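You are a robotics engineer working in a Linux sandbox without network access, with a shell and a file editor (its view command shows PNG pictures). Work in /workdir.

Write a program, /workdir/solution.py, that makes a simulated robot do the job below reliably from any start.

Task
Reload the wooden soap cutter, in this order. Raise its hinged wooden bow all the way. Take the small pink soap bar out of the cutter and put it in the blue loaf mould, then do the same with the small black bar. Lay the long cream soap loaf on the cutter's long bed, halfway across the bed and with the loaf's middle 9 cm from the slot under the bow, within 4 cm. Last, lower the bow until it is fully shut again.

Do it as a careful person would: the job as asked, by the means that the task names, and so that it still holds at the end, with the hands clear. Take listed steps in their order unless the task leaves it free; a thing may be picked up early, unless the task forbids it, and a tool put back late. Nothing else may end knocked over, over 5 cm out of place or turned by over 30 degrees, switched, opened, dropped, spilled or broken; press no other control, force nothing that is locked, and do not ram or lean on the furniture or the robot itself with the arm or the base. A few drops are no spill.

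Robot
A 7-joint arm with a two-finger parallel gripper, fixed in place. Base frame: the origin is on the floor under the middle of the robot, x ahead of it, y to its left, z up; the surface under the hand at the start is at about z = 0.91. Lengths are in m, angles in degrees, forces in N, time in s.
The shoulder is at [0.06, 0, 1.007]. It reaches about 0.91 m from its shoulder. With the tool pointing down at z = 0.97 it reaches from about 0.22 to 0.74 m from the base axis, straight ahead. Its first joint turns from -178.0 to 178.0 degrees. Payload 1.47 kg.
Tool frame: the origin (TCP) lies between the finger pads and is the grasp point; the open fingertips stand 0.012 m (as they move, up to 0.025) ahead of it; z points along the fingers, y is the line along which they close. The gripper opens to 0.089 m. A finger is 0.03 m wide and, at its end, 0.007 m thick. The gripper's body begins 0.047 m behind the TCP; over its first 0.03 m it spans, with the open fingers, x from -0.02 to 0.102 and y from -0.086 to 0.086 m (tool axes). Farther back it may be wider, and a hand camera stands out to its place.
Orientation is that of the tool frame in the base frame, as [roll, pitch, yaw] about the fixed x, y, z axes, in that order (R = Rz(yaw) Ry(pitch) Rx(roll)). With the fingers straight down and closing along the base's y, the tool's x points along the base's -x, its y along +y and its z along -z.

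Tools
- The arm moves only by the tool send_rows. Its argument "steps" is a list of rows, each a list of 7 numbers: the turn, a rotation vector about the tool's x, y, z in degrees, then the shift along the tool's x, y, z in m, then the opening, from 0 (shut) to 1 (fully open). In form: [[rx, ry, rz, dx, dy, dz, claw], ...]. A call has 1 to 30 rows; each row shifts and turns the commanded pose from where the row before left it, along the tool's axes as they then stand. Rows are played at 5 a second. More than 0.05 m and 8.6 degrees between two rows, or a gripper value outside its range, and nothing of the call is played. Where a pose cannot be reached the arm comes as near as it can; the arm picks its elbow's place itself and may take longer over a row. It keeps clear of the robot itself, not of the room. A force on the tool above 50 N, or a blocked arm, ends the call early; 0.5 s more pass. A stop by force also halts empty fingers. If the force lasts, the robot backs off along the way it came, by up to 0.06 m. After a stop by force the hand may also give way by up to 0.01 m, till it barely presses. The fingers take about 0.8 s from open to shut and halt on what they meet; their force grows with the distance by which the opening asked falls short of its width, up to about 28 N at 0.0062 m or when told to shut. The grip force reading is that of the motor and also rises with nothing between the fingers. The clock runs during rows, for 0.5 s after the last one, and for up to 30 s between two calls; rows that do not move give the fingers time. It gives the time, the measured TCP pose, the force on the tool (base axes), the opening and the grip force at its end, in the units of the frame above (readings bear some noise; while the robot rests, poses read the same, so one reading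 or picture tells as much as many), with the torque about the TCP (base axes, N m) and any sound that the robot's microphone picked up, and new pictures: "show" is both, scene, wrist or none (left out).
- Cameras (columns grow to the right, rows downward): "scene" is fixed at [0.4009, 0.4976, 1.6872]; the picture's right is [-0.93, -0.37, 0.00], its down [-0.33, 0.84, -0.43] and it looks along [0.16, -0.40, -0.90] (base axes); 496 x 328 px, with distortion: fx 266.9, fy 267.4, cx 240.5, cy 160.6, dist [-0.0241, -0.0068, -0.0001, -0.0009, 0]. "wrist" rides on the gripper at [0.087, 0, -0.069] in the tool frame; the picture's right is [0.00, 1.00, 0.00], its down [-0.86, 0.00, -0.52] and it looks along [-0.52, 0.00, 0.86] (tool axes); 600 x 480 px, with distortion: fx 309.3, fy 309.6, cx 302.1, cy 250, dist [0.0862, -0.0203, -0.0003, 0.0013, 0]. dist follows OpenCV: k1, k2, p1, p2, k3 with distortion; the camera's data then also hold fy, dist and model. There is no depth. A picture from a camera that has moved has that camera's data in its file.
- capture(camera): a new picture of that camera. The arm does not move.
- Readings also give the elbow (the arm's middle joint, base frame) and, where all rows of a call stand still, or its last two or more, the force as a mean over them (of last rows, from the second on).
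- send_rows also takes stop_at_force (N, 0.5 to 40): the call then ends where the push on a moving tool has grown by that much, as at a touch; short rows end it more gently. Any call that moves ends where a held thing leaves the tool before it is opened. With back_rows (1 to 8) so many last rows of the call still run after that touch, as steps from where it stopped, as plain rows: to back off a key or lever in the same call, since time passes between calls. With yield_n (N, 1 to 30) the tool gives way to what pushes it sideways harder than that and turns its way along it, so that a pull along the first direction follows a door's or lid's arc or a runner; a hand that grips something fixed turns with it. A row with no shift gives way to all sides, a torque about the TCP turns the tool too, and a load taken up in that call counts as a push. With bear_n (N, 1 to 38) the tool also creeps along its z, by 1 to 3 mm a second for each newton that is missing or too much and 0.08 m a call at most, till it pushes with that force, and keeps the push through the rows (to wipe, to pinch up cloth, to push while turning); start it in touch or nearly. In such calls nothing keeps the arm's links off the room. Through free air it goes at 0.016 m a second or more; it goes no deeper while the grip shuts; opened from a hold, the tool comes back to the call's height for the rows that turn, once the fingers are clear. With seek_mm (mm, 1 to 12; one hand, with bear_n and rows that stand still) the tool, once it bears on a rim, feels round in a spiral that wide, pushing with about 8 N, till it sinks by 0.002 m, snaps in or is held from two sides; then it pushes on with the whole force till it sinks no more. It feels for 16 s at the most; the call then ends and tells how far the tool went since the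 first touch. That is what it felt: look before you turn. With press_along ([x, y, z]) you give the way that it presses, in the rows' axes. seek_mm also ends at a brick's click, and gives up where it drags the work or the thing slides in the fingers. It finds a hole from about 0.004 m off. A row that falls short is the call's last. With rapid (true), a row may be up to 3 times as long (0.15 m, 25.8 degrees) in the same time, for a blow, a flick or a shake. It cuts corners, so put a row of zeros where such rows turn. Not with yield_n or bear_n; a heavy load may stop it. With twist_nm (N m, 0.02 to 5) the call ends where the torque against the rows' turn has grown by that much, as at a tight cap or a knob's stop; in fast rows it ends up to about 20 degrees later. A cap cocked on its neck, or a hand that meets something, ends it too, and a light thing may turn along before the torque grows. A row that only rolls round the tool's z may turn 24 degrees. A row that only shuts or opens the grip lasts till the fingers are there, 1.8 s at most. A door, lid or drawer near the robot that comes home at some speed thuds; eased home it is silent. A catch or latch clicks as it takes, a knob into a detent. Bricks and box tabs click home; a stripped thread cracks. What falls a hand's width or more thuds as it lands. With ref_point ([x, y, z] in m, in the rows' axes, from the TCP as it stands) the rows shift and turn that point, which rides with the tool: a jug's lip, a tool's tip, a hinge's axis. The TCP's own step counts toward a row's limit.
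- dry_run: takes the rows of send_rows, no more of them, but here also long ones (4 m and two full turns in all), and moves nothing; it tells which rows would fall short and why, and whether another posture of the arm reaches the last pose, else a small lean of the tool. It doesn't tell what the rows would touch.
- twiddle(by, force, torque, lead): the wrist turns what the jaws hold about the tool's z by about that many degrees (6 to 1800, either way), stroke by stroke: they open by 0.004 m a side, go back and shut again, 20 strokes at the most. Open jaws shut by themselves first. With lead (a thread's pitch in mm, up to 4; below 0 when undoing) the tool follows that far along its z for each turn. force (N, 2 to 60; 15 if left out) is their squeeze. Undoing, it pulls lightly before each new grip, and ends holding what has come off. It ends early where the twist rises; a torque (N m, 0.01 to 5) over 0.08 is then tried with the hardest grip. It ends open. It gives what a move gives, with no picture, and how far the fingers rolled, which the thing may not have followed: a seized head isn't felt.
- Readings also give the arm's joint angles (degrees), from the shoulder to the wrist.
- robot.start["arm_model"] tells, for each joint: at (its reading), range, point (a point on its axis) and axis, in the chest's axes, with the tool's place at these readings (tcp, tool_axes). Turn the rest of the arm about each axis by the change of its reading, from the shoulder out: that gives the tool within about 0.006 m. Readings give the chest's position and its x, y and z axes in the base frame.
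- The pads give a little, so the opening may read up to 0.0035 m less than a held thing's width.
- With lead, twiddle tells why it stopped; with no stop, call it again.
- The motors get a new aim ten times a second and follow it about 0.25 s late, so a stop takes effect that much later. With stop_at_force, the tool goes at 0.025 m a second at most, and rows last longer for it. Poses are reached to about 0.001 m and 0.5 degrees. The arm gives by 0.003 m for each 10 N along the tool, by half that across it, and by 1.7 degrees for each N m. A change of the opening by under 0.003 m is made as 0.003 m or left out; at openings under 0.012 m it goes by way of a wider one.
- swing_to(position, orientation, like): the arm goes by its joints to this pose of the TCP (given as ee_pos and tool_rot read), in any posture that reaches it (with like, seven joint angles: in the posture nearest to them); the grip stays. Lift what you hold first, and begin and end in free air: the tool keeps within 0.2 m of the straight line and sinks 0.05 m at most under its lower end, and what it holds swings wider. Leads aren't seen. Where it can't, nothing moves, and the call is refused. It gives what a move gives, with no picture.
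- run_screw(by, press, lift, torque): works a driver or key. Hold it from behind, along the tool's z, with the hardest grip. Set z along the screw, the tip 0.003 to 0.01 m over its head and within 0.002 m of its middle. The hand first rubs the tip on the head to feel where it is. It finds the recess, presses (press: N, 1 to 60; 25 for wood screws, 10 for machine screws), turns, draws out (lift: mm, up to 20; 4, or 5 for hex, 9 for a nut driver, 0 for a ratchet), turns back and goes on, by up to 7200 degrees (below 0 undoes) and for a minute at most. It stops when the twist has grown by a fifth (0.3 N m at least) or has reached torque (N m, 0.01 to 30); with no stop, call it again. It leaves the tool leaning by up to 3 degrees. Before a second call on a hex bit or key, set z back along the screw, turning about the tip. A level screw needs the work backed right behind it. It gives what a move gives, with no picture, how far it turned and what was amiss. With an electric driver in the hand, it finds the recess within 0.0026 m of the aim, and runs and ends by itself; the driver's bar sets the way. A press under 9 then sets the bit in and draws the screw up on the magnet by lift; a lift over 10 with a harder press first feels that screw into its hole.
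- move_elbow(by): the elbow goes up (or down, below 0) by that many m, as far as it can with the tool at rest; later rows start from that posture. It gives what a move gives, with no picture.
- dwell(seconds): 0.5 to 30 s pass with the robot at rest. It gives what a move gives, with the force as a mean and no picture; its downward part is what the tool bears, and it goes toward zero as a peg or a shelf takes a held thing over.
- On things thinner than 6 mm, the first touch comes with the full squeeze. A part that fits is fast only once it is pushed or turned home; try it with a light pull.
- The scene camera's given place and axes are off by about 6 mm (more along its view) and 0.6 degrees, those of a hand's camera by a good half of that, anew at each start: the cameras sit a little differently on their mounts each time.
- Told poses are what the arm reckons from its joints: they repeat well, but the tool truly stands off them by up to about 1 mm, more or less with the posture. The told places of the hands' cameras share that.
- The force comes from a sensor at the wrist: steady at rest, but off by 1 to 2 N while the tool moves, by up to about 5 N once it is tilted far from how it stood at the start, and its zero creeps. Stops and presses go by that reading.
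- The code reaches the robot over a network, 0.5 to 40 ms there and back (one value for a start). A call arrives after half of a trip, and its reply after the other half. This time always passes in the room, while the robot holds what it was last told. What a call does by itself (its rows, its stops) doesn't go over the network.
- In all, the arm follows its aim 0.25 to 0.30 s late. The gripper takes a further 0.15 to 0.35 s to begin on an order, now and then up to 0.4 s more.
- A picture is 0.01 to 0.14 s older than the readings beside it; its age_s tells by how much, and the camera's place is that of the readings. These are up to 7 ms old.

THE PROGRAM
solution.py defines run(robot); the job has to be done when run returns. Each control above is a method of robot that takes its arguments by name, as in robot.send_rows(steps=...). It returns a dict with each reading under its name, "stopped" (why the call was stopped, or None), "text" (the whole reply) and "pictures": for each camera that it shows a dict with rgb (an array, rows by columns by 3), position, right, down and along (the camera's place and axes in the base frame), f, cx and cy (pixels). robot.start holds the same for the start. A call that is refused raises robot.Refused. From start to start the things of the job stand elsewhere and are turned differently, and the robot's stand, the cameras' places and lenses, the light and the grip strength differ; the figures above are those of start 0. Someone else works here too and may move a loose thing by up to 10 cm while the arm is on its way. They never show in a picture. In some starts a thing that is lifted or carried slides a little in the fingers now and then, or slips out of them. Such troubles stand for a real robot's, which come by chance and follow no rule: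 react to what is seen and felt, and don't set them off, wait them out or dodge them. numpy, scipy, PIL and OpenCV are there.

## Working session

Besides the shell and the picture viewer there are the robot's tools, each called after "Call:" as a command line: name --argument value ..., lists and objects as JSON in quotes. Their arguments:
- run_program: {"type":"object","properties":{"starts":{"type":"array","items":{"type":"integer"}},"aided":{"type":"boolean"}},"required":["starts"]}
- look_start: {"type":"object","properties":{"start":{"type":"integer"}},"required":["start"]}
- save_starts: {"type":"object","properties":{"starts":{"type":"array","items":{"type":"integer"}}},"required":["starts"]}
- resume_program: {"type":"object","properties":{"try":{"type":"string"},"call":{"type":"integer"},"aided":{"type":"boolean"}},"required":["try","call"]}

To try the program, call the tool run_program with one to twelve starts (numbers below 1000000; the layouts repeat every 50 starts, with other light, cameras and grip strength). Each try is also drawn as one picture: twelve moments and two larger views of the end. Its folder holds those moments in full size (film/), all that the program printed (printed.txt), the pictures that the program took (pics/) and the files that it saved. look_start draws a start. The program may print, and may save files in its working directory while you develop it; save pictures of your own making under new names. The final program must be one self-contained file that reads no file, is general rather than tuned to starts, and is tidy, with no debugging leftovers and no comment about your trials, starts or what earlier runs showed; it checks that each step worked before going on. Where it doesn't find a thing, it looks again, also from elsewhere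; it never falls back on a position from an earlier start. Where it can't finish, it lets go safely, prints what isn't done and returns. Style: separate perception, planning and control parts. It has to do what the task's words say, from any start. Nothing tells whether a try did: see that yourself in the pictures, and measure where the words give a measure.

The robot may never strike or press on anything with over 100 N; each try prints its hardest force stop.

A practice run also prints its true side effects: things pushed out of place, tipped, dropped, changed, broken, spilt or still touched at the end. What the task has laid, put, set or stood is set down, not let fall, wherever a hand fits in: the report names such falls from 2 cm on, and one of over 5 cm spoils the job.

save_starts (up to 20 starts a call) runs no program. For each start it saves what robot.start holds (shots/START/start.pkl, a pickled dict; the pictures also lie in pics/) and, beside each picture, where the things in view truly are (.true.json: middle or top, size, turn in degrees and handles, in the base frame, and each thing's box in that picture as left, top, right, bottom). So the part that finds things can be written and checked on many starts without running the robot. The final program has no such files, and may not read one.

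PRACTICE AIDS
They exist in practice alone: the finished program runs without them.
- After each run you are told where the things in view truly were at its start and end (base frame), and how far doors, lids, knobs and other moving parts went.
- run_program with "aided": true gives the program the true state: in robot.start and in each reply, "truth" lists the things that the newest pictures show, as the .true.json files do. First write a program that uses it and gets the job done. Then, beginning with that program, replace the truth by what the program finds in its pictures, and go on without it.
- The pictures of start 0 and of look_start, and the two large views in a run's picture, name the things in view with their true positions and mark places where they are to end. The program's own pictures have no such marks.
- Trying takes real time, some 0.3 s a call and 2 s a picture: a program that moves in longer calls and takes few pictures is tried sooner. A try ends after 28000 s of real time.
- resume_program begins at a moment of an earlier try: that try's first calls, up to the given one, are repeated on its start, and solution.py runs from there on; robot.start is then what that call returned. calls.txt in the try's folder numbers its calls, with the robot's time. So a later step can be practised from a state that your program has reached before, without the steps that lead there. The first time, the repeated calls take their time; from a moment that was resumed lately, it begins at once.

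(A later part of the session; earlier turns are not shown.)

```bash
cd /workdir && cat src/30_planning.py
```

```text
# ======================================================================= planning
# Poses are chosen by their cost: about 1 for each wish that is just missed, and
# FORBIDDEN or more for a collision or a pose out of reach.

FORBIDDEN = 30.0
APPROACH = 0.06
PICK_PLAY, RELEASE_PLAY = 0.015, 0.004
BOW_OPENING = 0.038


def has_moved(expected, found, limit=0.015):
    distance, angle = difference(expected, found)
    return distance > limit or angle > 8.0


def crowding(poses, boxes, obstacles):
    """Cost of the moving boxes coming near the obstacles, for each pose."""
    frames = poses[:, None] @ boxes.frames
    half = np.broadcast_to(boxes.half, frames.shape[:2] + (3,))
    wanted = boxes.margin[:, None] + obstacles.margin
    middles = frames[..., :3, 3].reshape(-1, 3)
    outside = np.maximum(np.abs(carry(inverse(obstacles.frames), middles))
                         - obstacles.half[:, None], 0.0)
    apart = np.sqrt((outside ** 2).sum(-1)).T.reshape(frames.shape[:2] + (-1,))
    n, b, o = np.nonzero(apart < np.linalg.norm(boxes.half, axis=1)[:, None] + wanted)
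    gap = box_gaps(frames[n, b], half[n, b], obstacles.frames[o], obstacles.half[o])
    cost = np.zeros(apart.shape)
    cost[n, b, o] = (2 * np.clip(1 - gap / wanted[b, o], 0, 1) ** 2
                     + np.minimum(excess(-gap, 0.0, 0.001), 1.0) * FORBIDDEN + excess(-gap, 0.0, 0.001))
    return cost.max(axis=1).sum(axis=1)


def polar(poses):
    """Tool poses about the first joint: azimuth, radius, height, lean (2) and spin.

    The spin is the way that the hand camera points, from straight outwards; the last
    joint stands at about its negative.
    """
    x, y = poses[:, 0, 3] - SHOULDER[0], poses[:, 1, 3] - SHOULDER[1]
    azimuth = np.degrees(np.arctan2(y, x))
    local = turn(Z, -azimuth) @ poses
    axis = np.cross(-Z, local[:, :3, 2])
    sine = np.maximum(np.linalg.norm(axis, axis=1), 1e-9)
    lean = axis * (np.degrees(np.arctan2(sine, -local[:, 2, 2])) / sine)[:, None]
    upright = turn(-lean) @ local
    spin = np.degrees(np.arctan2(upright[:, 1, 0], upright[:, 0, 0]))
    return np.c_[azimuth, np.hypot(x, y), poses[:, 2, 3], lean[:, :2], spin]


def from_polar(coordinates):
    azimuth, radius, height, lean_x, lean_y, spin = np.asarray(coordinates, float).T
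    lean = np.stack([lean_x, lean_y, 0 * spin], axis=-1)
    return (shift(*SHOULDER[:2]) @ turn(Z, azimuth) @ shift(radius, 0.0, height)
            @ turn(lean) @ turn(Z, spin) @ FINGERS_DOWN)


def strain(world, poses):
    """Cost of the arm being stretched, folded, twisted, or where it got stuck before."""
    shoulder = (inverse(poses) @ np.r_[SHOULDER, 1.0])[:, :3]
    span = np.hypot(np.hypot(shoulder[:, 0], shoulder[:, 1]) - WRIST_OFFSET,
                    shoulder[:, 2] + FLANGE_TO_TCP)
    roll = np.abs(np.degrees(np.arctan2(shoulder[:, 1], -shoulder[:, 0])))
    stuck = sum(8 * np.exp(-(distance / 0.04) ** 2 - (angle / 15.0) ** 2)
                for distance, angle in (difference(dead_end, poses) for dead_end in world.dead_ends))
    return (stuck + excess(span, ARM_LENGTH - 0.035, 0.025) ** 2
            + excess(span, ARM_LENGTH - 0.004, 0.004) * FORBIDDEN
            + excess(-span, -0.24, 0.03) ** 2 + excess(roll, 125.0, 10.0) ** 2)


def straight(start, goal, step, turn_step=5.0):
    """Poses from just after `start` to `goal`, along a straight line."""
    distance, angle = difference(start, goal)
    count = int(max(1, np.ceil(distance / step), np.ceil(angle / turn_step)))
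    part = np.arange(1, count + 1)[:, None] / count
    rotation = start @ turn(part * turn_vector(inverse(start) @ goal))
    return pose_of(rotation[:, :3, :3], start[:3, 3] + part * (goal[:3, 3] - start[:3, 3]))


def off_the_counter(world, poses):
    return excess(-(inverse(world.wall) @ poses)[:, 0, 3], COUNTER_DEPTH - 0.07, 0.02) ** 2


def plan_route(world, start, last_joint, opening, goal):
    """Poses from `start` to `goal` round the first joint, lifted and drawn in as needed."""
    boxes, obstacles = world.hand(opening), world.obstacles()
    first, last = polar(np.array([start, goal]))
    first[5] = wrap(first[5] + last_joint) - last_joint

    def route(detour, part):
        lift, inward, upright, pace, early = detour.T[..., None]
        bump = np.sin(np.pi / 2 * np.minimum(1.0, 4 * np.minimum(part, 1 - part)))
        eased = (1 - np.cos(np.pi * part)) / 2
        along = (1 - pace) * part + pace * eased
        turned = along + early * along * (1 - along)
        coordinates = first + np.stack([along] * 3 + [turned] * 3, axis=-1) * (last - first)
        coordinates[..., 1] -= inward * bump
        coordinates[..., 2] += lift * bump
        coordinates[..., 3:5] *= (1 - upright * bump)[..., None]
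        return from_polar(coordinates.reshape(-1, 6))

    samples = np.linspace(0.04, 0.96, 20)
    roomy = Boxes(boxes.frames, boxes.half, boxes.margin + 0.008)

    def cost(detour):
        poses = route(detour, samples)
        trouble = crowding(poses, roomy, obstacles) + strain(world, poses)
        if world.load:
            trouble += np.minimum(off_the_counter(world, poses), 3.0)
        trouble = trouble.reshape(len(detour), -1)
        return (trouble.max(axis=1) + trouble.mean(axis=1)
                + np.abs(detour) @ (10.0, 6.0, 0.3, 0.1, 0.1))

    seeds = [(0, 0, 0, 0, 0), (0.03, 0.05, 0, 1, 0), (0.1, 0.15, 0, 1, 0)]
    detour, least = np.array(seeds[0], float), cost(np.array(seeds[:1], float))[0]
    if least > 0.3:
        detour, least = minimise(cost, seeds, (0, -0.05, 0, 0, -1), (0.2, 0.3, 1, 1, 1), 6, 20)
    fine = route(detour[None], np.linspace(0, 1, 401))
    distance, angle = difference(fine[:-1], fine[1:])
    rows = np.r_[0.0, np.cumsum(np.maximum(distance / 0.032, angle / 6.0))]
    count = int(np.ceil(rows[-1])) + 2
    speed = np.minimum(1.0, np.minimum(np.arange(count) + 1, count - np.arange(count)) / 3)
    marks = np.interp(np.cumsum(speed) / speed.sum() * rows[-1], rows, np.linspace(0, 1, 401))
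    return route(detour[None], marks), least


def plan_way_out(world, now, opening):
    """Pose a short way back along the fingers, or straight up, whichever is freer."""
    ways = [[now @ shift(z=-part * APPROACH) for part in (0.3, 0.6, 1.0)],
            [shift(z=part * max(COUNTER + 0.16 - now[2, 3], 0.03)) @ now for part in (0.3, 0.6, 1.0)]]
    costs = [(crowding(way, world.hand(opening), world.obstacles()) + strain(world, way)).sum()
             for way in np.array(ways)]
    return ways[int(costs[1] < costs[0] + 1.0)][-1]


def plan_look(world, name, now, avoid):
    """Tool pose from which the hand camera sees a thing, away from earlier viewpoints."""
    points = world.boxes(name).corners().reshape(-1, 3)
    distance = (0.32 if name == CUTTER else 0.25) + 0.05 * min(len(avoid), 2)
    middle = (points.min(axis=0) + points.max(axis=0)) / 2
    azimuth = np.degrees(np.arctan2(*(middle - SHOULDER)[1::-1]))
    obstacles, roomy = world.obstacles(), world.hand(FULL_OPENING).grown(0.015)

    def tool(rows):
        away, sideways, back, spin, pitch = rows.T
        camera = (shift(*middle) @ turn(Z, azimuth) @ turn(X, sideways) @ turn(Y, -back)
                  @ shift(z=away) @ turn(Z, spin - 90) @ FINGERS_DOWN @ turn(X, pitch))
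        return camera @ inverse(WRIST_CAMERA)

    def cost(rows):
        poses = tool(rows)
        camera = poses @ WRIST_CAMERA
        seen = carry(inverse(camera), points)
        right, down = np.moveaxis(seen[..., :2] / np.maximum(seen[..., 2:], 0.02), -1, 0)
        framing = (excess(np.abs(right), 0.75, 0.2) ** 2 + excess(-down, 0.6, 0.2) ** 2
                   + excess(down, 0.17, 0.25) ** 2).mean(axis=1)
        again = sum(excess(-np.linalg.norm(camera[:, :3, 3] - earlier[:3, 3], axis=1), -0.14, 0.04) ** 2
                    for earlier in avoid)
        return (crowding(poses, roomy, obstacles) + strain(world, poses) + 3 * framing + again
                + ((rows[:, 0] - distance) / 0.08) ** 2 + (rows[:, 1] / 25) ** 2
                + (rows[:, 2] / 30) ** 2 + (rows[:, 3] / 120) ** 2 + difference(now, poses)[1] / 150)

    seeds = [(distance, 0, back, spin, -10) for spin in (-80, 0, 80) for back in (5, 30)]
    row, _ = minimise(cost, seeds, (0.18, -45, -30, -120, -30), (0.5, 45, 55, 120, 20), 12)
    return tool(row[None])[0]


def plan_stroke(world, begin, end):
    """Grip on the bow's top bar, in the bow's frame, that can turn it from `begin` to `end`."""
    room = world.room() + world.things(without=(CUTTER,))
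    front_post = Boxes(BOW_WOOD.frames[2], BOW_WOOD.half[2], 0.002)
    frames = bow_frame(world.poses[CUTTER], np.array([begin, (begin + end) / 2, end]))

    def grip(rows):
        tilt, along, up = rows.T
        return (BOW_WOOD.frames[0] @ shift(along, 0.0, up) @ turn(Y, BOW_SLOPE - tilt - min(begin, end))
                @ FINGERS_DOWN)

    def cost(rows):
        grips = grip(rows)
        held = (frames[:, None] @ grips).reshape(-1, 4, 4)
        poses = np.r_[held, (frames[::2, None] @ grips @ shift(z=-APPROACH)).reshape(-1, 4, 4)]
        arm = (crowding(poses, hand(BOW_OPENING), room) + strain(world, poses)).reshape(5, -1).max(axis=0)
        area, _ = pad_contact(inverse(grips) @ BOW_WOOD.frames[0], BOW_WOOD.half[0], BOW_WIDTH)
        return (arm + crowding(grips, fingers(BOW_WIDTH), front_post)
                + crowding(grips, HAND_BODY, BOW_WOOD) + 2 * excess(-area, -7e-4, 5e-4) ** 2
                + ((rows[:, 0] - 38) / 15) ** 2 + ((rows[:, 1] + 0.06) / 0.05) ** 2)

    row, least = minimise(cost, [(38, -0.05, 0.012), (45, -0.07, 0.02)],
                          (20, -0.095, 0.0), (55, -0.03, 0.03), 12)
    return grip(row[None])[0], least


def pad_contact(held, half, width):
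    """Area and middle of the patch where the pads lie on a box (given in the tool frame)."""
    x, z = np.meshgrid(np.linspace(-0.0135, 0.0135, 10), fingertip(width) - np.linspace(0.0015, 0.0375, 13))
    pad = np.c_[x.ravel(), np.zeros(x.size), z.ravel()]
    depth = (half - np.abs(carry(inverse(held), pad))).min(axis=-1)
    inside = np.clip(depth / 0.003 + 0.5, 0.0, 1.0)
    return inside.sum(axis=1) * 0.003 ** 2, inside @ pad / (inside.sum(axis=1)[:, None] + 1e-9)


class Target:
    """A place for a piece of soap: a frame on the surface, and how far the piece may stray."""

    def __init__(self, frame, ways, stray, hover, cost=lambda local, half: 0.0):
        self.frame, self.ways, self.stray = frame, ways, np.array(stray, float)
        self.hover, self.cost = hover, cost

    def poses(self, half, rows):
        """Rows hold: which way round, x, y, yaw, pitch, roll, and the gap to the surface."""
        way, x, y, yaw, pitch, roll, gap = rows.T
        turned = turn(Z, yaw) @ turn(X, pitch) @ turn(Y, roll) @ self.ways[way.astype(int)]
        return self.frame @ shift(x, y, extent(turned, half, Z) + gap) @ turned


def quarter_turns(*axes):
    """The ways round that a box has by a half turn about z and quarter turns about `axes`."""
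    ways = [turn(Z, 0.0), turn(Z, 180.0)]
    for axis in axes:
        ways = [way @ turn(axis, angle) for way in ways for angle in (0.0, 90.0, 180.0, 270.0)]
    return np.array(ways)


def mould_target(world, leave_room):
    """On edge on the mould's floor; with `leave_room`, in the end farther from the robot."""
    frame = world.poses[MOULD] @ shift(z=MOULD_FLOOR)
    if (frame[:3, 3] - SHOULDER) @ frame[:3, 1] < 0:
        frame = frame @ turn(Z, 180.0)

    def cost(local, half):
        near_face = local[:, 1, 3] - extent(local, half, Y)
        return leave_room * (excess(-near_face, -0.0105, 0.008) + excess(-near_face, 0.012, 0.002))

    return Target(frame, quarter_turns(X), (0.010, 0.042, 25.0, 20.0, 12.0, 0.04), MOULD_RIM + 0.012, cost)


def bed_target(world):
    frame = world.poses[CUTTER] @ shift(BED_MIDDLE, LOAF_FROM_SLOT, BED_TOP)
    return Target(frame, quarter_turns(Y), (0.0,) * 6, 0.04)


def counter_target(world, name):
    """Upright on the counter, in front of the long bed."""
    frame = world.poses[CUTTER] @ shift(-0.235, 0.13)
    return Target(frame, quarter_turns(Y if name == LOAF else X), (0.05, 0.14, 90.0, 0.0, 0.0, 0.0), 0.04,
                  lambda local, half: 4 * off_the_counter(world, frame @ local))


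def final_target(world, name):
    return bed_target(world) if name == LOAF else mould_target(world, leave_room=name == PINK)


class Place:
    """Where the tool lets go of its load, and how it gets there."""

    def __init__(self, row, tool, hover, opening, cost):
        self.row, self.tool, self.gap, self.opening, self.cost = row, tool, row[-1], opening, cost
        self.hover = shift(z=hover - self.gap) @ tool
        self.parked = False


class Transfer:
    """Plans how one piece of soap is gripped across one of its axes and set down."""

    def __init__(self, world, name, axis, target):
        self.world, self.half, self.axis, self.target = world, SOAP[name], axis, target
        self.pose, self.box = world.poses.get(name), soap_box(name)
        self.width = 2 * self.half[axis]
        self.obstacles = world.obstacles(without=(name,))
        self.heavy = name == LOAF
        self.place_low = np.r_[0, -target.stray[:5], 0.0]
        self.place_high = np.r_[0, target.stray]

    def grasps(self, rows):
        """Rows hold: which way round, tilt about the closing axis, offset, depth."""
        side, tilt, offset, depth = rows.T
        closing = self.pose[:3, self.axis] * side[:, None]
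        down = closing * closing[:, 2:] - Z
        down /= np.linalg.norm(down, axis=1, keepdims=True)
        square = pose_of(np.stack([np.cross(closing, down), closing, down], axis=-1), self.pose[:3, 3])
        return (square @ shift(offset, 0.0, depth - extent(self.pose, self.half, down))
                @ turn(Y, tilt) @ shift(z=-fingertip(self.width)))

    def grip_cost(self, tools, held):
        """A grip is good with much pad on the soap, right above its middle."""
        area, patch = pad_contact(held, self.half, self.width)
        lever = np.linalg.norm((tools[:, :2, :3] @ (held[:, :3, 3] - patch)[..., None])[..., 0], axis=1)
        wanted, tolerated = (1.0e-3, 0.004) if self.heavy else (6.5e-4, 0.015)
        return (4 * excess(-area, -wanted, wanted) ** 2 + excess(-area, -0.3 * wanted, 0.1 * wanted) ** 2 * 8
                + (lever / tolerated) ** 2)

    def pick_cost(self, tools):
        held = inverse(tools) @ self.pose
        opened = hand(min(self.width + PICK_PLAY, FULL_OPENING))
        on_the_way = np.r_[tools, tools @ shift(z=-APPROACH / 2), tools @ shift(z=-APPROACH),
                           shift(z=APPROACH) @ tools]
        trouble = (crowding(on_the_way, opened, self.obstacles) + strain(self.world, on_the_way)).reshape(4, -1)
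        return (trouble.max(axis=0) + crowding(tools, HAND_BODY, self.box.at(self.pose))
                + self.grip_cost(tools, held) + 1.5 * (1 + tools[:, 2, 2]))

    def place_cost(self, rows, held):
        soap = self.target.poses(self.half, rows)
        tools = soap @ inverse(held)
        local = inverse(self.target.frame) @ soap
        fall = local[:, 2, 3] - self.half[np.abs(local[:, 2, :3]).argmax(axis=1)]
        on_the_way = np.r_[tools, shift(z=self.target.hover - rows[:, 6]) @ tools]
        trouble = (crowding(on_the_way, hand(self.width + RELEASE_PLAY), self.obstacles)
                   + strain(self.world, on_the_way)).reshape(2, -1)
        return (trouble.max(axis=0) + crowding(shift(z=0.007) @ soap, self.box, self.obstacles)
                + self.target.cost(local, self.half) + fall / 0.003 + excess(fall, 0.015, 0.002)
                + ((rows[:, 3:6] / (90.0 if self.target.stray[2] > 45 else 15.0, 8.0, 8.0)) ** 2).sum(axis=1)
                + 1.5 * (1 + tools[:, 2, 2]) + excess(tools[:, 2, 2], -0.35, 0.02))

    def plan_both(self):
        """Best grasp, given that it has to serve for setting down too; and its cost."""
        def cost(rows):
            tools = self.grasps(rows[:, :4])
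            return self.pick_cost(tools) + self.place_cost(rows[:, 4:], inverse(tools) @ self.pose)

        depth = min(0.035 if self.heavy else 0.02, 2 * extent(self.pose, self.half, Z) - 0.006)
        seeds = np.array([(side, tilt, 0, depth, way, 0, y, 0, 0, 0, 0)
                          for side in (-1, 1) for tilt in (-20, 15, 50)
                          for way in range(len(self.target.ways))
                          for y in {-0.8 * self.target.stray[1], 0.8 * self.target.stray[1]}])
        tools = self.target.poses(self.half, seeds[:, 4:]) @ inverse(self.pose) @ self.grasps(seeds[:, :4])
        seeds = seeds[tools[:, 2, 2] < -0.3]
        if not len(seeds):
            return None, np.inf
        row, least = minimise(cost, seeds, np.r_[0, -45, -0.02, 0.003, self.place_low],
                              np.r_[0, 65, 0.02, 0.045, self.place_high])
        return self.grasps(row[None, :4])[0], least

    def plan_place(self, held, now, earlier=None):
        """Best place for soap held as `held`; close to an earlier plan if there is one."""
        def cost(rows):
            tools = self.target.poses(self.half, rows) @ inverse(held)
            return self.place_cost(rows, held) + difference(now, tools)[1] / (10 if earlier else 60)

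        seeds = [earlier.row] if earlier else [
            (way, 0, y, 0, 0, 0, 0) for way in range(len(self.target.ways))
            for y in {-0.8 * self.target.stray[1], 0.8 * self.target.stray[1]}]
        row, least = minimise(cost, seeds, self.place_low, self.place_high, 20)
        tool = self.target.poses(self.half, row[None])[0] @ inverse(held)
        rising = shift(z=np.linspace(0, self.target.hover - row[-1], 4)) @ tool
        opening = min(self.width + np.linspace(RELEASE_PLAY, PICK_PLAY, 6),
                      key=lambda width: crowding(rising, fingers(width), self.obstacles).max() - 30 * width)
        return Place(row, tool, self.target.hover, opening, least)


def plan_pick(world, name):
    """The axis to grip a piece of soap across, the grasp, and the cost.

    If no grasp serves for the final place, one is chosen for standing it on the counter.
    """
    axes = [axis for axis in range(3) if abs(world.poses[name][2, axis]) < 0.7
            and 2 * SOAP[name][axis] < FULL_OPENING - PICK_PLAY]
    for target in (final_target(world, name), counter_target(world, name)):
        best = min([(axis,) + Transfer(world, name, axis, target).plan_both() for axis in axes],
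                   key=lambda plan: plan[2], default=(None, None, np.inf))
        if best[2] < FORBIDDEN:
            break
    return best


def plan_set_down(world, now, earlier=None, park=False):
    """The final place of the load or, if this grip cannot get it there, one on the counter."""
    load = world.load
    if not park and not (earlier and earlier.parked):
        transfer = Transfer(world, load.name, load.axis, final_target(world, load.name))
        place = transfer.plan_place(load.held, now, earlier)
        if place.cost < FORBIDDEN:
            return place
        if earlier:
            return plan_set_down(world, now)
    transfer = Transfer(world, load.name, load.axis, counter_target(world, load.name))
    place = transfer.plan_place(load.held, now, earlier)
    place.parked = True
    return place
```

```bash
cd /workdir && cat src/40_control.py src/50_job.py dev/harness.py dev/build.py dev/tr.sh
```

```text
# ======================================================================== control


class Setback(Exception):
    """A step went wrong and may be tried again."""


class Impasse(Exception):
    """The job cannot go on."""


class Arm:
    """Moves the tool along poses, each move counted from where the tool was last read."""

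    def __init__(self, robot):
        self.robot = robot
        self.opening = FULL_OPENING
        self._read(robot.start)

    def _read(self, reply):
        self.reply = reply
        rotation = Rotation.from_euler("xyz", reply["tool_rot"], degrees=True)
        self.pose = pose_of(rotation.as_matrix(), reply["ee_pos"])
        self.width = reply["grip_width"]
        self.force = np.array(reply.get("mean force", reply["wrist_force"]), float)
        self.last_joint = reply["joint angles"][-1]

    def _stand_still(self, **options):
        self._read(self.robot.send_rows(steps=[[0.0] * 6 + [self.opening / FULL_OPENING]], **options))

    def picture(self, camera):
        self._stand_still(show=camera)
        return self.reply["pictures"][camera]

    def follow(self, poses, **guard):
        """Play the poses as rows.  False if the arm was stopped or fell short on the way."""
        steps = inverse(np.r_[self.pose[None], poses[:-1]]) @ poses
        rows = np.c_[turn_vector(steps), steps[:, :3, 3], np.full(len(steps), self.opening / FULL_OPENING)]
        for part in np.array_split(rows, -(-len(rows) // 30)):
            self._read(self.robot.send_rows(steps=part.tolist(), **guard))
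            if self.reply["stopped"] or "out of reach" in self.reply["text"]:
                return False
        return True

    def slide(self, goal, step=0.015):
        """Go straight to a pose through free air, and come to rest there."""
        return self.follow(np.r_[straight(self.pose, goal, step), goal[None]])

    def feel_towards(self, goal, force, slow_for=0.012):
        """Go straight to a pose, the last stretch slowly.  False if a touch ends it sooner."""
        way = straight(self.pose, goal, 0.002)
        slow = min(len(way), round(slow_for / 0.002))
        return self.follow(np.r_[way[:-slow][::-3][::-1], way[-slow:]], stop_at_force=force)

    def grip(self, opening):
        self.opening = min(opening, FULL_OPENING)
        self._stand_still()

    def holds(self, width):
        return self.opening == 0.0 and -0.005 < self.width - width < 0.004

    def lift_elbow(self):
        """Bring the elbow back on top if it has wandered to one side."""
        outward = carry(self.pose, [(0.0, 0.0, -FLANGE_TO_TCP)])[0] - SHOULDER
        sideways = np.cross(Z, outward) / np.hypot(*outward[:2])
        if abs((self.reply["elbow"] - SHOULDER) @ sideways) > 0.04:
            try:
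                self._read(self.robot.move_elbow(by=0.15))
            except self.robot.Refused:
                pass

# ======================================================================== the job

TRIES = 7
BOW_MARKS = (BOW_SHUT, 24.0, 47.0, BOW_OPEN)
OVERVIEWS = from_polar([(azimuth, 0.33, 1.27, 0.0, -40.0, 0.0) for azimuth in (35.0, 0.0, 70.0)])


class Job:
    def __init__(self, robot):
        self.arm = Arm(robot)
        self.world = World(shift(*robot.start["pictures"]["scene"]["position"]))
        self.eyes = Eyes(self.world)

    # ---------------------------------------------------------------- looking

    def glance(self, camera="wrist", wanted=None):
        """Bring the world up to date from one picture; gives the things that were found."""
        picture = self.arm.picture(camera)
        return self.eyes.observe(picture, camera, self.arm.pose, self.arm.width, wanted)

    def inspect(self, name):
        """Find a thing from close by, from elsewhere if it does not show; gives all that showed with it."""
        viewpoints = []
        for overview in (None, None, *OVERVIEWS):
            if overview is not None:
                self.travel(overview)
                if name not in self.glance(wanted=name) and name not in self.glance("scene", name):
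                    continue
            if name in self.world.poses and self.world.wall is not None:
                self.travel(plan_look(self.world, name, self.arm.pose, viewpoints))
                self.arm.lift_elbow()
                found = self.glance(wanted=name)
                if name in found:
                    return found
                viewpoints.append(self.arm.pose @ WRIST_CAMERA)
                self.glance("scene", name)
        raise Impasse(f"the {name} is nowhere to be seen")

    def survey(self):
        self.glance("scene")
        self.glance()
        for name in (CUTTER, MOULD, LOAF):
            self.persist(self.inspect, name)

    # ----------------------------------------------------------------- moving

    def travel(self, goal):
        route, cost = plan_route(self.world, self.arm.pose, self.arm.last_joint, self.arm.width, goal)
        if cost >= FORBIDDEN:
            raise Setback("there is no free way")
        self.check_move(self.arm.follow(route))

    def approach(self, name, offset):
        """Go to a pose that is given in the frame of a thing, and see that the thing is still there."""
        def goal():
            return (self.world.bow_frame() if name == CUTTER else self.world.poses[name]) @ offset

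        expected = goal()
        self.travel(expected)
        if name not in self.glance(wanted=name):
            self.inspect(name)
            self.travel(goal())
        if has_moved(expected, goal()):
            raise Setback(f"the {name} is not where it was")

    def check_move(self, completed, trouble=None):
        self.check_load()
        if not completed:
            self.world.dead_ends.append(self.arm.pose)
            raise Setback(trouble or self.arm.reply["stopped"] or "a pose was out of reach")

    def check_load(self):
        load = self.world.load
        if load and not self.arm.holds(load.width):
            self.world.let_go(self.arm.pose)
            raise Setback(f"the {load.name} slipped out of the fingers")

    def get_clear(self):
        """After a setback: let go of what is not carried, and back out into free air."""
        if not self.world.load:
            self.arm.grip(min(self.arm.width + PICK_PLAY, FULL_OPENING))
        way_out = plan_way_out(self.world, self.arm.pose, self.arm.width)
        self.arm.slide(way_out, 0.008)

    def persist(self, step, *arguments):
        """Carry out a step, trying again after setbacks."""
        for _ in range(TRIES):
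            try:
                return step(*arguments)
            except Setback as setback:
                reason = str(setback)
                print(f"Trying again: {reason}.")
                self.get_clear()
        raise Impasse(reason)

    # ---------------------------------------------------------------- the bow

    def turn_bow(self, goal):
        """Turn the bow, stroke by stroke, until it is felt and seen to be at its stop."""
        way = 1 if goal == BOW_OPEN else -1
        self.inspect(CUTTER)
        for mark in BOW_MARKS[::way]:
            if mark == goal or (mark - self.world.bow) * way > 8.0:
                self.grip_bow(mark)
                if mark == goal:
                    self.bow_to_stop(goal, way)
                else:
                    self.swing_bow(mark)
                self.arm.grip(BOW_OPENING)
                self.check_move(self.arm.slide(self.arm.pose @ shift(z=-APPROACH)))
        self.inspect(CUTTER)
        if abs(self.world.bow - goal) > 3.0:
            raise Setback("the bow is not at its stop")

    def grip_bow(self, end):
        world = self.world
        grip, cost = plan_stroke(world, world.bow, end)
        if cost >= FORBIDDEN:
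            raise Setback("the bow cannot be reached")
        self.arm.grip(BOW_OPENING)
        self.approach(CUTTER, grip @ shift(z=-APPROACH))
        self.reach_for(world.bow_frame() @ grip, BOW_WIDTH, "bow")

    def swing_bow(self, end):
        """Turn the gripped bow about its hinge; gives the force that it pushes back with."""
        world, arm = self.world, self.arm
        angles = np.r_[np.linspace(world.bow, end, int(abs(end - world.bow) / 1.5) + 2)[1:], end, end]
        arc = bow_frame(world.poses[CUTTER], angles) @ inverse(world.bow_frame()) @ arm.pose
        if not arm.follow(arc, stop_at_force=14.0):
            raise Setback("the bow is blocked")
        if not arm.holds(BOW_WIDTH):
            raise Setback("the bow slipped out of the fingers")
        world.bow = end
        hinge = world.bow_frame()
        shutting = np.cross(arm.pose[:3, 3] - hinge[:3, 3], hinge[:3, 1])
        return arm.force @ shutting / np.linalg.norm(shutting)

    def bow_to_stop(self, stop, way):
        """Turn the gripped bow on in small steps until its stop is felt, then ease off."""
        friction = self.swing_bow(stop - way * np.clip((stop - self.world.bow) * way - 2.0, 0.0, 3.0))
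        for beyond in np.arange(0.0, 5.0, 0.8):
            if (self.swing_bow(stop + way * beyond) - friction) * way > 3.0:
                break
        self.swing_bow(self.world.bow - way * 1.2)
        self.world.bow = stop

    def reach_for(self, grasp, width, name):
        """From just behind a grasp, go in and shut the fingers on something of that width."""
        self.check_move(self.arm.slide(grasp @ shift(z=-APPROACH + 0.005)))
        arrived = self.arm.feel_towards(grasp, force=4.0) or difference(self.arm.pose, grasp)[0] < 0.003
        self.check_move(arrived, f"the fingers met something on their way to the {name}")
        self.arm.grip(0.0)
        if not self.arm.holds(width):
            raise Setback(f"the fingers did not get hold of the {name}")

    # --------------------------------------------------------------- the soap

    def move_soap(self, name):
        """Take a piece of soap to its place, by way of the counter if it needs a new grip."""
        world = self.world
        for _ in range(4):
            if not world.load:
                if name not in self.inspect(holder_of(name)) or not world.in_place(name):
                    self.inspect(name)
                if world.in_place(name):
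                    return
                self.pick_up(name)
            self.set_down()
        raise Setback(f"the {name} does not stay in its place")

    def pick_up(self, name):
        world, arm = self.world, self.arm
        axis, grasp, cost = plan_pick(world, name)
        if cost >= FORBIDDEN:
            raise Setback(f"the {name} cannot be gripped where it is")
        width, grip = 2 * SOAP[name][axis], inverse(world.poses[name]) @ grasp
        arm.grip(width + PICK_PLAY)
        self.approach(name, grip @ shift(z=-APPROACH))
        self.reach_for(world.poses[name] @ grip, width, name)
        world.take(name, axis, arm.pose)
        self.check_move(arm.slide(shift(z=APPROACH) @ arm.pose, 0.01))
        self.glance()

    def set_down(self):
        world, arm = self.world, self.arm
        name, holder = world.load.name, holder_of(world.load.name)
        place = plan_set_down(world, arm.pose)
        self.travel(place.hover)
        if holder not in self.glance(wanted=holder) and not place.parked:
            self.inspect(holder)
            self.travel(place.hover)
        expected, place = place, plan_set_down(world, arm.pose, place)
        if has_moved(expected.tool, place.tool, 0.03):
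            raise Setback(f"the place for the {name} is not where it was")
        self.check_move(arm.slide(place.hover))
        self.lower(place)

    def lower(self, place):
        """Lower the load until it rests, let go of it and rise."""
        world, arm = self.world, self.arm
        arm.feel_towards(shift(z=-0.006 * (place.gap < 0.002)) @ place.tool, force=3.5, slow_for=0.02)
        self.check_move(arm.pose[2, 3] - place.tool[2, 3] < 0.007, f"the {world.load.name} met something on its way down")
        arm.grip(place.opening)
        world.let_go(arm.pose)
        self.check_move(arm.slide(shift(z=place.hover[2, 3] - arm.pose[2, 3]) @ arm.pose, 0.008))

    # ------------------------------------------------------------------ the end

    def finish(self):
        """Set down whatever is still carried, and move the hand clear."""
        try:
            if self.world.load:
                place = plan_set_down(self.world, self.arm.pose, park=True)
                self.travel(place.hover)
                self.lower(place)
            self.travel(OVERVIEWS[0])
        except Setback:
            self.get_clear()


def run(robot):
    job = Job(robot)
    steps = [("raise the bow", job.turn_bow, BOW_OPEN),
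             ("put the pink bar in the mould", job.move_soap, PINK),
             ("put the black bar in the mould", job.move_soap, BLACK),
             ("lay the loaf on the bed", job.move_soap, LOAF),
             ("shut the bow", job.turn_bow, BOW_SHUT)]
    try:
        job.survey()
        while steps:
            job.persist(*steps[0][1:])
            steps.pop(0)
        print("The cutter is reloaded.")
    except (Impasse, robot.Refused) as reason:
        print(f"Stopped, as {reason}. Not done: {'; '.join(step[0] for step in steps)}.")
    job.finish()

# ---- development harness (not part of the solution) ----
import pickle as _pickle, time as _time, traceback as _tb
np.set_printoptions(precision=4, suppress=True, linewidth=220)
_print, _TRACE = print, []
def print(*a):
    line = ' '.join(map(str, a)); _TRACE.append(line)
    if not line.startswith(' '): _print(f'[{_CALLS[0]}]', line[:900])
_NAMES = {PINK: 'pink clay soap bar', BLACK: 'charcoal soap bar', LOAF: 'oat soap loaf', MOULD: 'silicone loaf mould'}
_BASEX = {(0.584, -0.011): 0.74, (0.65, -0.006): 0.747, (0.459, 0.38): 0.75, (0.584, 0.06): 0.754, (0.634, 0.123): 0.8, (0.393, 0.504): 0.792, (0.634, 0.1): 0.79, (0.616, -0.006): 0.745, (0.429, 0.421): 0.75, (0.533, 0.454): 0.8, (0.414, 0.406): 0.75, (0.633, -0.006): 0.746, (0.424, 0.473): 0.79, (0.684, -0.018): 0.84, (0.562, 0.044): 0.79, (0.526, -0.01): 0.745, (0.438, 0.359): 0.75, (0.584, 0.093): 0.76, (0.594, 0.044): 0.79, (0.634, 0.077): 0.8, (0.368, 0.528): 0.8, (0.678, -0.006): 0.75, (0.634, 0.041): 0.79, (0.739, -0.056): 0.84, (0.454, 0.446): 0.84, (0.508, 0.389): 0.8, (0.508, 0.459): 0.84, (0.53, 0.451): 0.79, (0.543, 0.424): 0.85, (0.684, 0.085): 0.84, (0.386, 0.511): 0.79, (0.411, 0.485): 0.8, (0.413, 0.554): 0.85, (0.529, -0.007): 0.74, (0.498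, 0.47): 0.85, (0.53, -0.007): 0.745, (0.375, 0.438): 0.79, (0.455, 0.518): 0.8}
_TRUTH, _LOG, _CALLS = {}, [], [0]


def _true_pose(name, T, guess=None):
    if name == CUTTER:
        b = T.get('cutter bow')
        if b is None: return None
        ax = b['axis']
        return shift(*b['pivot'][:2], COUNTER) @ turn(Z, np.degrees(np.arctan2(-ax[0], ax[1])))
    t = T.get(_NAMES[name])
    if t is None: return None
    if name == MOULD: return shift(*t['centre'][:2], COUNTER) @ turn(Z, t['yaw'] + 90)
    if t.get('tilt', 0) > 45 and guess is not None:
        return pose_of(guess[:3, :3], t['centre'])
    return shift(*t['centre']) @ turn(Z, t['yaw'] + (90 if name == LOAF else 0))


class _Spy:
    def __init__(self, robot):
        self._r, self.start, self.Refused = robot, robot.start, robot.Refused
        self._note(robot.start)
    def _note(self, r):
        self.last = r
        now = {t['name']: t for t in r.get('truth', [])}
        for k, t in now.items():
            o = _TRUTH.get(k)
            if o and 'centre' in t and k != 'lid' and 'moves' not in t and np.linalg.norm(np.subtract(o['centre'], t['centre'])) > 0.012 and not (_JOB and _JOB[0].world.load and _NAMES[_JOB[0].world.load.name] == k):
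                print('      TRUTH moved', k, o['centre'], o.get('yaw'), '->', t)
        _TRUTH.update(now)
    def __getattr__(self, k):
        def call(**kw):
            r = getattr(self._r, k)(**kw); _CALLS[0] += 1; self._note(r)
            if 'show' not in kw:
                extra = [l for l in r['text'].split('\n') if not l.startswith(('t:', 'ee_pos', 'tool_rot', 'wrist_force', 'ft_torque', 'grip_', 'joint', 'elbow', 'chest', 'truth'))]
                import inspect as _i
                who = '<'.join(f.function for f in _i.stack()[2:5])
                print(f"  {_CALLS[0]} t{r['t']} {who} n{len(kw.get('steps', []))} p{r['ee_pos']} F{r['wrist_force']} w{r['grip_width']} q{[round(x) for x in r['joint angles']]} e{[round(x, 2) for x in r['elbow']]}", ' '.join(extra)[:150])
            return r
        return call


_JOB = []
if _MODE == 'truth':
    class Eyes:
        def __init__(self, world): self.world = world
        def observe(self, picture, camera, tool, width, wanted):
            w = self.world; T = {t['name']: t for t in _SPY[0].last['truth']}; found = set()
            if w.wall is None and 'cutter bow' in _TRUTH:
                c = _true_pose(CUTTER, _TRUTH); yaw = round(np.degrees(np.arctan2(c[1, 0], c[0, 0])) / 45) * 45
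                w.wall = turn(Z, yaw) @ shift(_BASEX[min(_BASEX, key=lambda k: np.hypot(*(k - c[:2, 3])))] + 0.09, 0, COUNTER)
            for name in (CUTTER, MOULD, LOAF, PINK, BLACK):
                if w.load and w.load.name == name:
                    if _NAMES[name] in T:
                        new = carry(inverse(tool), [T[_NAMES[name]]['centre']])[0]
                        print('      in hand', name, w.load.held[:3, 3], '->', new, T[_NAMES[name]]['tilt'])
                        w.load.held = pose_of(w.load.held[:3, :3], new)
                    continue
                p = _true_pose(name, T, w.poses.get(name))
                if p is not None:
                    w.poses[name] = p; found.add(name)
                    if name == CUTTER: w.bow = T['cutter bow']['now']
            return found

_observe = Eyes.observe
def _logged(self, picture, camera, tool, width, wanted):
    w = self.world
    snap = lambda: dict(poses={k: v.copy() for k, v in w.poses.items()}, bow=w.bow, wall=w.wall, load=w.load and (w.load.name, w.load.axis, w.load.held.copy()))
    before = snap(); t0 = _time.process_time()
    found = _observe(self, picture, camera, tool, width, wanted)
    T = {t['name']: t for t in _SPY[0].last.get('truth', [])}
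    import inspect as _i
    who = _i.stack()[2].function
    pic = dict(picture); pic['png'] = cv2.imencode('.png', np.asarray(pic.pop('rgb'), np.uint8)[:, :, ::-1])[1]
    _LOG.append(dict(call=_CALLS[0], who=who, picture=pic, camera=camera, tool=tool, width=width, wanted=wanted, before=before, after=snap(), found=set(found), truth=T, all_truth=dict(_TRUTH)))
    out = ''
    for name in sorted(found):
        if name in w.poses:
            p = w.poses[name]; q = _true_pose(name, T, p)
            if q is None or _MODE == 'truth': out += f' {name}({p[0,3]:.3f},{p[1,3]:.3f},{p[2,3]:.3f})'
            else: out += f" {name}[{' '.join(f'{1000*x:.0f}' for x in p[:3,3]-q[:3,3])} {wrap(turn_vector(p @ inverse(q))[2], 180):.0f}d]"
    if w.load and _MODE != 'truth' and _NAMES[w.load.name] in T: out += f" held err {np.round(1000*((tool @ w.load.held)[:3,3]-T[_NAMES[w.load.name]]['centre']))}"
    print(f"    {_CALLS[0]} see {camera} in {who} want {wanted}:{out} bow {w.bow:.1f}/{T.get('cutter bow', {}).get('now')} cpu {_time.process_time()-t0:.1f}")
    return found
Eyes.observe = _logged

def _traced(name, show):
    f = globals()[name]
    def g(*a, **k):
        t0 = _time.process_time(); r = f(*a, **k); print(f'    {name}: {show(r)} cpu {_time.process_time()-t0:.1f}'); return r
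    globals()[name] = g
_tilt = lambda p: f'tilt {np.degrees(np.arccos(-p[2,2])):.0f}'
_traced('plan_pick', lambda r: f'axis {r[0]} cost {r[2]:.1f} ' + (_tilt(r[1]) if r[1] is not None else ''))
_traced('plan_set_down', lambda r: f'row {r.row} cost {r.cost:.1f} {_tilt(r.tool)} z {r.tool[2,3]:.4f} open {r.opening:.4f} parked {r.parked}')
_traced('plan_stroke', lambda r: f'cost {r[1]:.1f}')
_traced('plan_route', lambda r: f'rows {len(r[0])} cost {r[1]:.1f}')
_init = Job.__init__
def _job_init(self, robot): _init(self, robot); _JOB[:] = [self]
Job.__init__ = _job_init
_run, _SPY = run, []
def run(robot):
    _SPY[:] = [_Spy(robot)]
    try: _run(_SPY[0])
    except Exception: print(_tb.format_exc())
    _pickle.dump(_LOG, open('log.pkl', 'wb'))
    open('trace.txt', 'w').write('\n'.join(_TRACE) + '\n')
"""build.py final | eyes | truth"""
import sys,glob
mode=sys.argv[1]
s=''.join(('\n' if i else '')+open(f).read() for i,f in enumerate(sorted(glob.glob('/workdir/src/*.py'))))
if mode!='final': s+=f'\n_MODE = {mode!r}\n'+open('/workdir/dev/harness.py').read()
open('/workdir/solution.py','w').write(s); compile(s,'solution.py','exec'); print(mode,len(s.splitlines()),'lines')
#!/bin/bash
# tr.sh run from to
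awk -v a=$2 -v b=$3 '{n=$1+0; if(n>0) c=n; if(c>=a && c<=b) print}' /workdir/runs/$1/trace.txt | grep -v "plan_route.*cost 0\.\| _stand_still<grip" | sed 's/the force on the tool changed.*//; s/ cpu 0.0//' | cut -c1-${4:-260}
```

```bash
cd /workdir && python3 dev/build.py eyes
```

```text
eyes 1601 lines
```

Call:
run_program --starts '[1,24,29,21]' --aided true

```text
start 1: the program ran to its end; ended at 300 s after 143 calls; force stops 0; side effects: none; picture: runs/012_start1/film.png
truly, at the start (base frame, m): cutter bow middle [0.565, -0.009, 1.029], turned to -0.0 degrees (shut 0.0, open 68.0); pink clay soap bar middle [0.55, 0.047, 0.985], turned 180.0 degrees; silicone loaf mould middle [0.502, 0.433, 0.945], turned -80.0 degrees; charcoal soap bar middle [0.55, 0.127, 0.985], turned 180.0 degrees; oat soap loaf middle [0.3, 0.474, 0.939], turned -34.0 degrees; soap cutter bed top [0.55, 0.047, 0.956], turned -90.0 degrees; wooden soap cutter middle [0.561, 0.063, 0.968], turned -90.0 degrees; wing nut middle [0.569, -0.095, 0.964], turned to 0.0 degrees (shut 0.0, open 360.0)
truly, at the end (base frame, m): cutter bow middle [0.566, -0.009, 1.029], turned to 0.1 degrees (shut 0.0, open 68.0); pink clay soap bar middle [0.501, 0.469, 0.944], turned -169.0 degrees; silicone loaf mould middle [0.502, 0.432, 0.945], turned -80.0 degrees; charcoal soap bar middle [0.516, 0.398, 0.944], turned -170.0 degrees; oat soap loaf middle [0.562, 0.088, 0.985], turned 90.0 degrees; soap cutter bed top [0.551, 0.047, 0.956], turned -90.0 degrees; wooden soap cutter middle [0.562, 0.064, 0.968], turned -90.0 degrees; lid middle [0.75, 0.23, 1.177], turned -90.0 degrees
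truly, parts that move: cutter bow turns from 0 (shut) to 68 (open) degrees: -0 at the start, -0 to 68 on the way, 0.1 at the end; wing nut turns from 0 (shut) to 360 (open) degrees: 0 at the start, 0 to 0 on the way, 0 at the end; dial turns from 0 (shut) to 355 (open) degrees: 0 at the start, 0 to 0 on the way, 0 at the end; tap lever turns from 0 (shut) to 40 (open) degrees: -0 at the start, -0 to -0 on the way, -0 at the end; tap spout turns from 0 (shut) to 60 (open) degrees: 0 at the start, 0 to 0 on the way, 0 at the end
[142] The cutter is reloaded.

start 24: the program ran to its end; ended at 303 s after 140 calls; force stops 0; side effects: none; picture: runs/012_start24/film.png
truly, at the start (base frame, m): cutter bow middle [0.654, -0.06, 1.029], turned to -0.0 degrees (shut 0.0, open 68.0); pink clay soap bar middle [0.639, -0.003, 0.985], turned 180.0 degrees; silicone loaf mould middle [0.694, 0.389, 0.945], turned -73.0 degrees; charcoal soap bar middle [0.639, 0.077, 0.985], turned 180.0 degrees; oat soap loaf middle [0.38, 0.326, 0.939], turned -73.0 degrees; soap cutter bed top [0.639, -0.003, 0.956], turned -90.0 degrees
truly, at the end (base frame, m): cutter bow middle [0.654, -0.06, 1.029], turned to 0.2 degrees (shut 0.0, open 68.0); pink clay soap bar middle [0.69, 0.425, 0.944], turned -164.0 degrees; silicone loaf mould middle [0.694, 0.388, 0.945], turned -73.0 degrees; charcoal soap bar middle [0.704, 0.353, 0.944], turned -164.0 degrees; oat soap loaf middle [0.65, 0.034, 0.985], turned 90.0 degrees; soap cutter bed top [0.639, -0.003, 0.956], turned -90.0 degrees
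truly, parts that move: cutter bow turns from 0 (shut) to 68 (open) degrees: -0 at the start, -0 to 68 on the way, 0.2 at the end; wing nut turns from 0 (shut) to 360 (open) degrees: 0 at the start, 0 to 0 on the way, 0 at the end; tap lever turns from 0 (shut) to 40 (open) degrees: -0 at the start, -0 to -0 on the way, -0 at the end; tap spout turns from 0 (shut) to 60 (open) degrees: 0 at the start, 0 to 0 on the way, 0 at the end; dial turns from 0 (shut) to 355 (open) degrees: 0 at the start, 0 to 0 on the way, 0 at the end
[139] The cutter is reloaded.

start 29: the program ran to its end; ended at 322 s after 156 calls; force stops 0; side effects: none; picture: runs/012_start29/film.png
truly, at the start (base frame, m): cutter bow middle [0.485, 0.362, 1.029], turned to -0.0 degrees (shut 0.0, open 68.0); pink clay soap bar middle [0.435, 0.391, 0.985], turned -135.0 degrees; silicone loaf mould middle [0.201, 0.671, 0.945], turned -73.0 degrees; charcoal soap bar middle [0.378, 0.448, 0.985], turned -135.0 degrees; oat soap loaf middle [0.039, 0.578, 0.939], turned 9.0 degrees; soap cutter bed top [0.435, 0.391, 0.956], turned -45.0 degrees; wing nut middle [0.549, 0.304, 0.964], turned to 0.0 degrees (shut 0.0, open 360.0); microwave door middle [0.68, -0.145, 1.051], turned to 0.0 degrees (shut 0.0, open 100.0)
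truly, at the end (base frame, m): cutter bow middle [0.488, 0.366, 1.03], turned to 0.3 degrees (shut 0.0, open 68.0); pink clay soap bar middle [0.191, 0.707, 0.944], turned -162.0 degrees; silicone loaf mould middle [0.201, 0.671, 0.945], turned -73.0 degrees; charcoal soap bar middle [0.211, 0.64, 0.944], turned -162.0 degrees; oat soap loaf middle [0.416, 0.428, 0.985], turned 136.0 degrees; soap cutter bed top [0.437, 0.394, 0.956], turned -44.0 degrees; wing nut middle [0.552, 0.31, 0.964], turned to 0.0 degrees (shut 0.0, open 360.0); wooden soap cutter middle [0.432, 0.413, 0.968], turned -44.0 degrees
truly, parts that move: cutter bow turns from 0 (shut) to 68 (open) degrees: -0 at the start, -0 to 67.7 on the way, 0.3 at the end; wing nut turns from 0 (shut) to 360 (open) degrees: 0 at the start, 0 to 0 on the way, 0 at the end; microwave door turns from 0 (shut) to 100 (open) degrees: 0 at the start, 0 to 0 on the way, 0 at the end; dial turns from 0 (shut) to 355 (open) degrees: 0 at the start, 0 to 0 on the way, 0 at the end
[41] Trying again: the bow is not at its stop.
[155] The cutter is reloaded.

start 21: the program ran to its end; ended at 338 s after 155 calls; force stops 0; side effects: none; picture: runs/012_start21/film.png
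truly, at the start (base frame, m): cutter bow middle [0.593, -0.01, 1.029], turned to -0.0 degrees (shut 0.0, open 68.0); pink clay soap bar middle [0.578, 0.047, 0.985], turned 180.0 degrees; silicone loaf mould middle [0.49, 0.45, 0.945], turned 45.0 degrees; charcoal soap bar middle [0.578, 0.127, 0.985], turned 180.0 degrees; oat soap loaf middle [0.37, 0.103, 0.939], turned 119.0 degrees; soap cutter bed top [0.578, 0.047, 0.956], turned -90.0 degrees
truly, at the end (base frame, m): cutter bow middle [0.593, -0.01, 1.029], turned to 0.0 degrees (shut 0.0, open 68.0); pink clay soap bar middle [0.522, 0.474, 0.944], turned 139.0 degrees; silicone loaf mould middle [0.49, 0.45, 0.945], turned 45.0 degrees; charcoal soap bar middle [0.467, 0.425, 0.944], turned 136.0 degrees; oat soap loaf middle [0.589, 0.083, 0.985], turned -90.0 degrees; soap cutter bed top [0.578, 0.047, 0.956], turned -90.0 degrees; lid middle [0.75, 0.23, 1.177], turned -90.0 degrees; wooden soap cutter middle [0.589, 0.063, 0.968], turned -90.0 degrees
truly, parts that move: cutter bow turns from 0 (shut) to 68 (open) degrees: -0 at the start, -0 to 68 on the way, 0 at the end; wing nut turns from 0 (shut) to 360 (open) degrees: 0 at the start, 0 to 0 on the way, 0 at the end; dial turns from 0 (shut) to 355 (open) degrees: 0 at the start, 0 to 0 on the way, 0 at the end; tap lever turns from 0 (shut) to 40 (open) degrees: -0 at the start, -0 to -0 on the way, -0 at the end; tap spout turns from 0 (shut) to 60 (open) degrees: 0 at the start, 0 to 0 on the way, 0 at the end
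[91] Trying again: the loaf is not where it was.
[127] Trying again: the cutter is not where it was.
[154] The cutter is reloaded.
```

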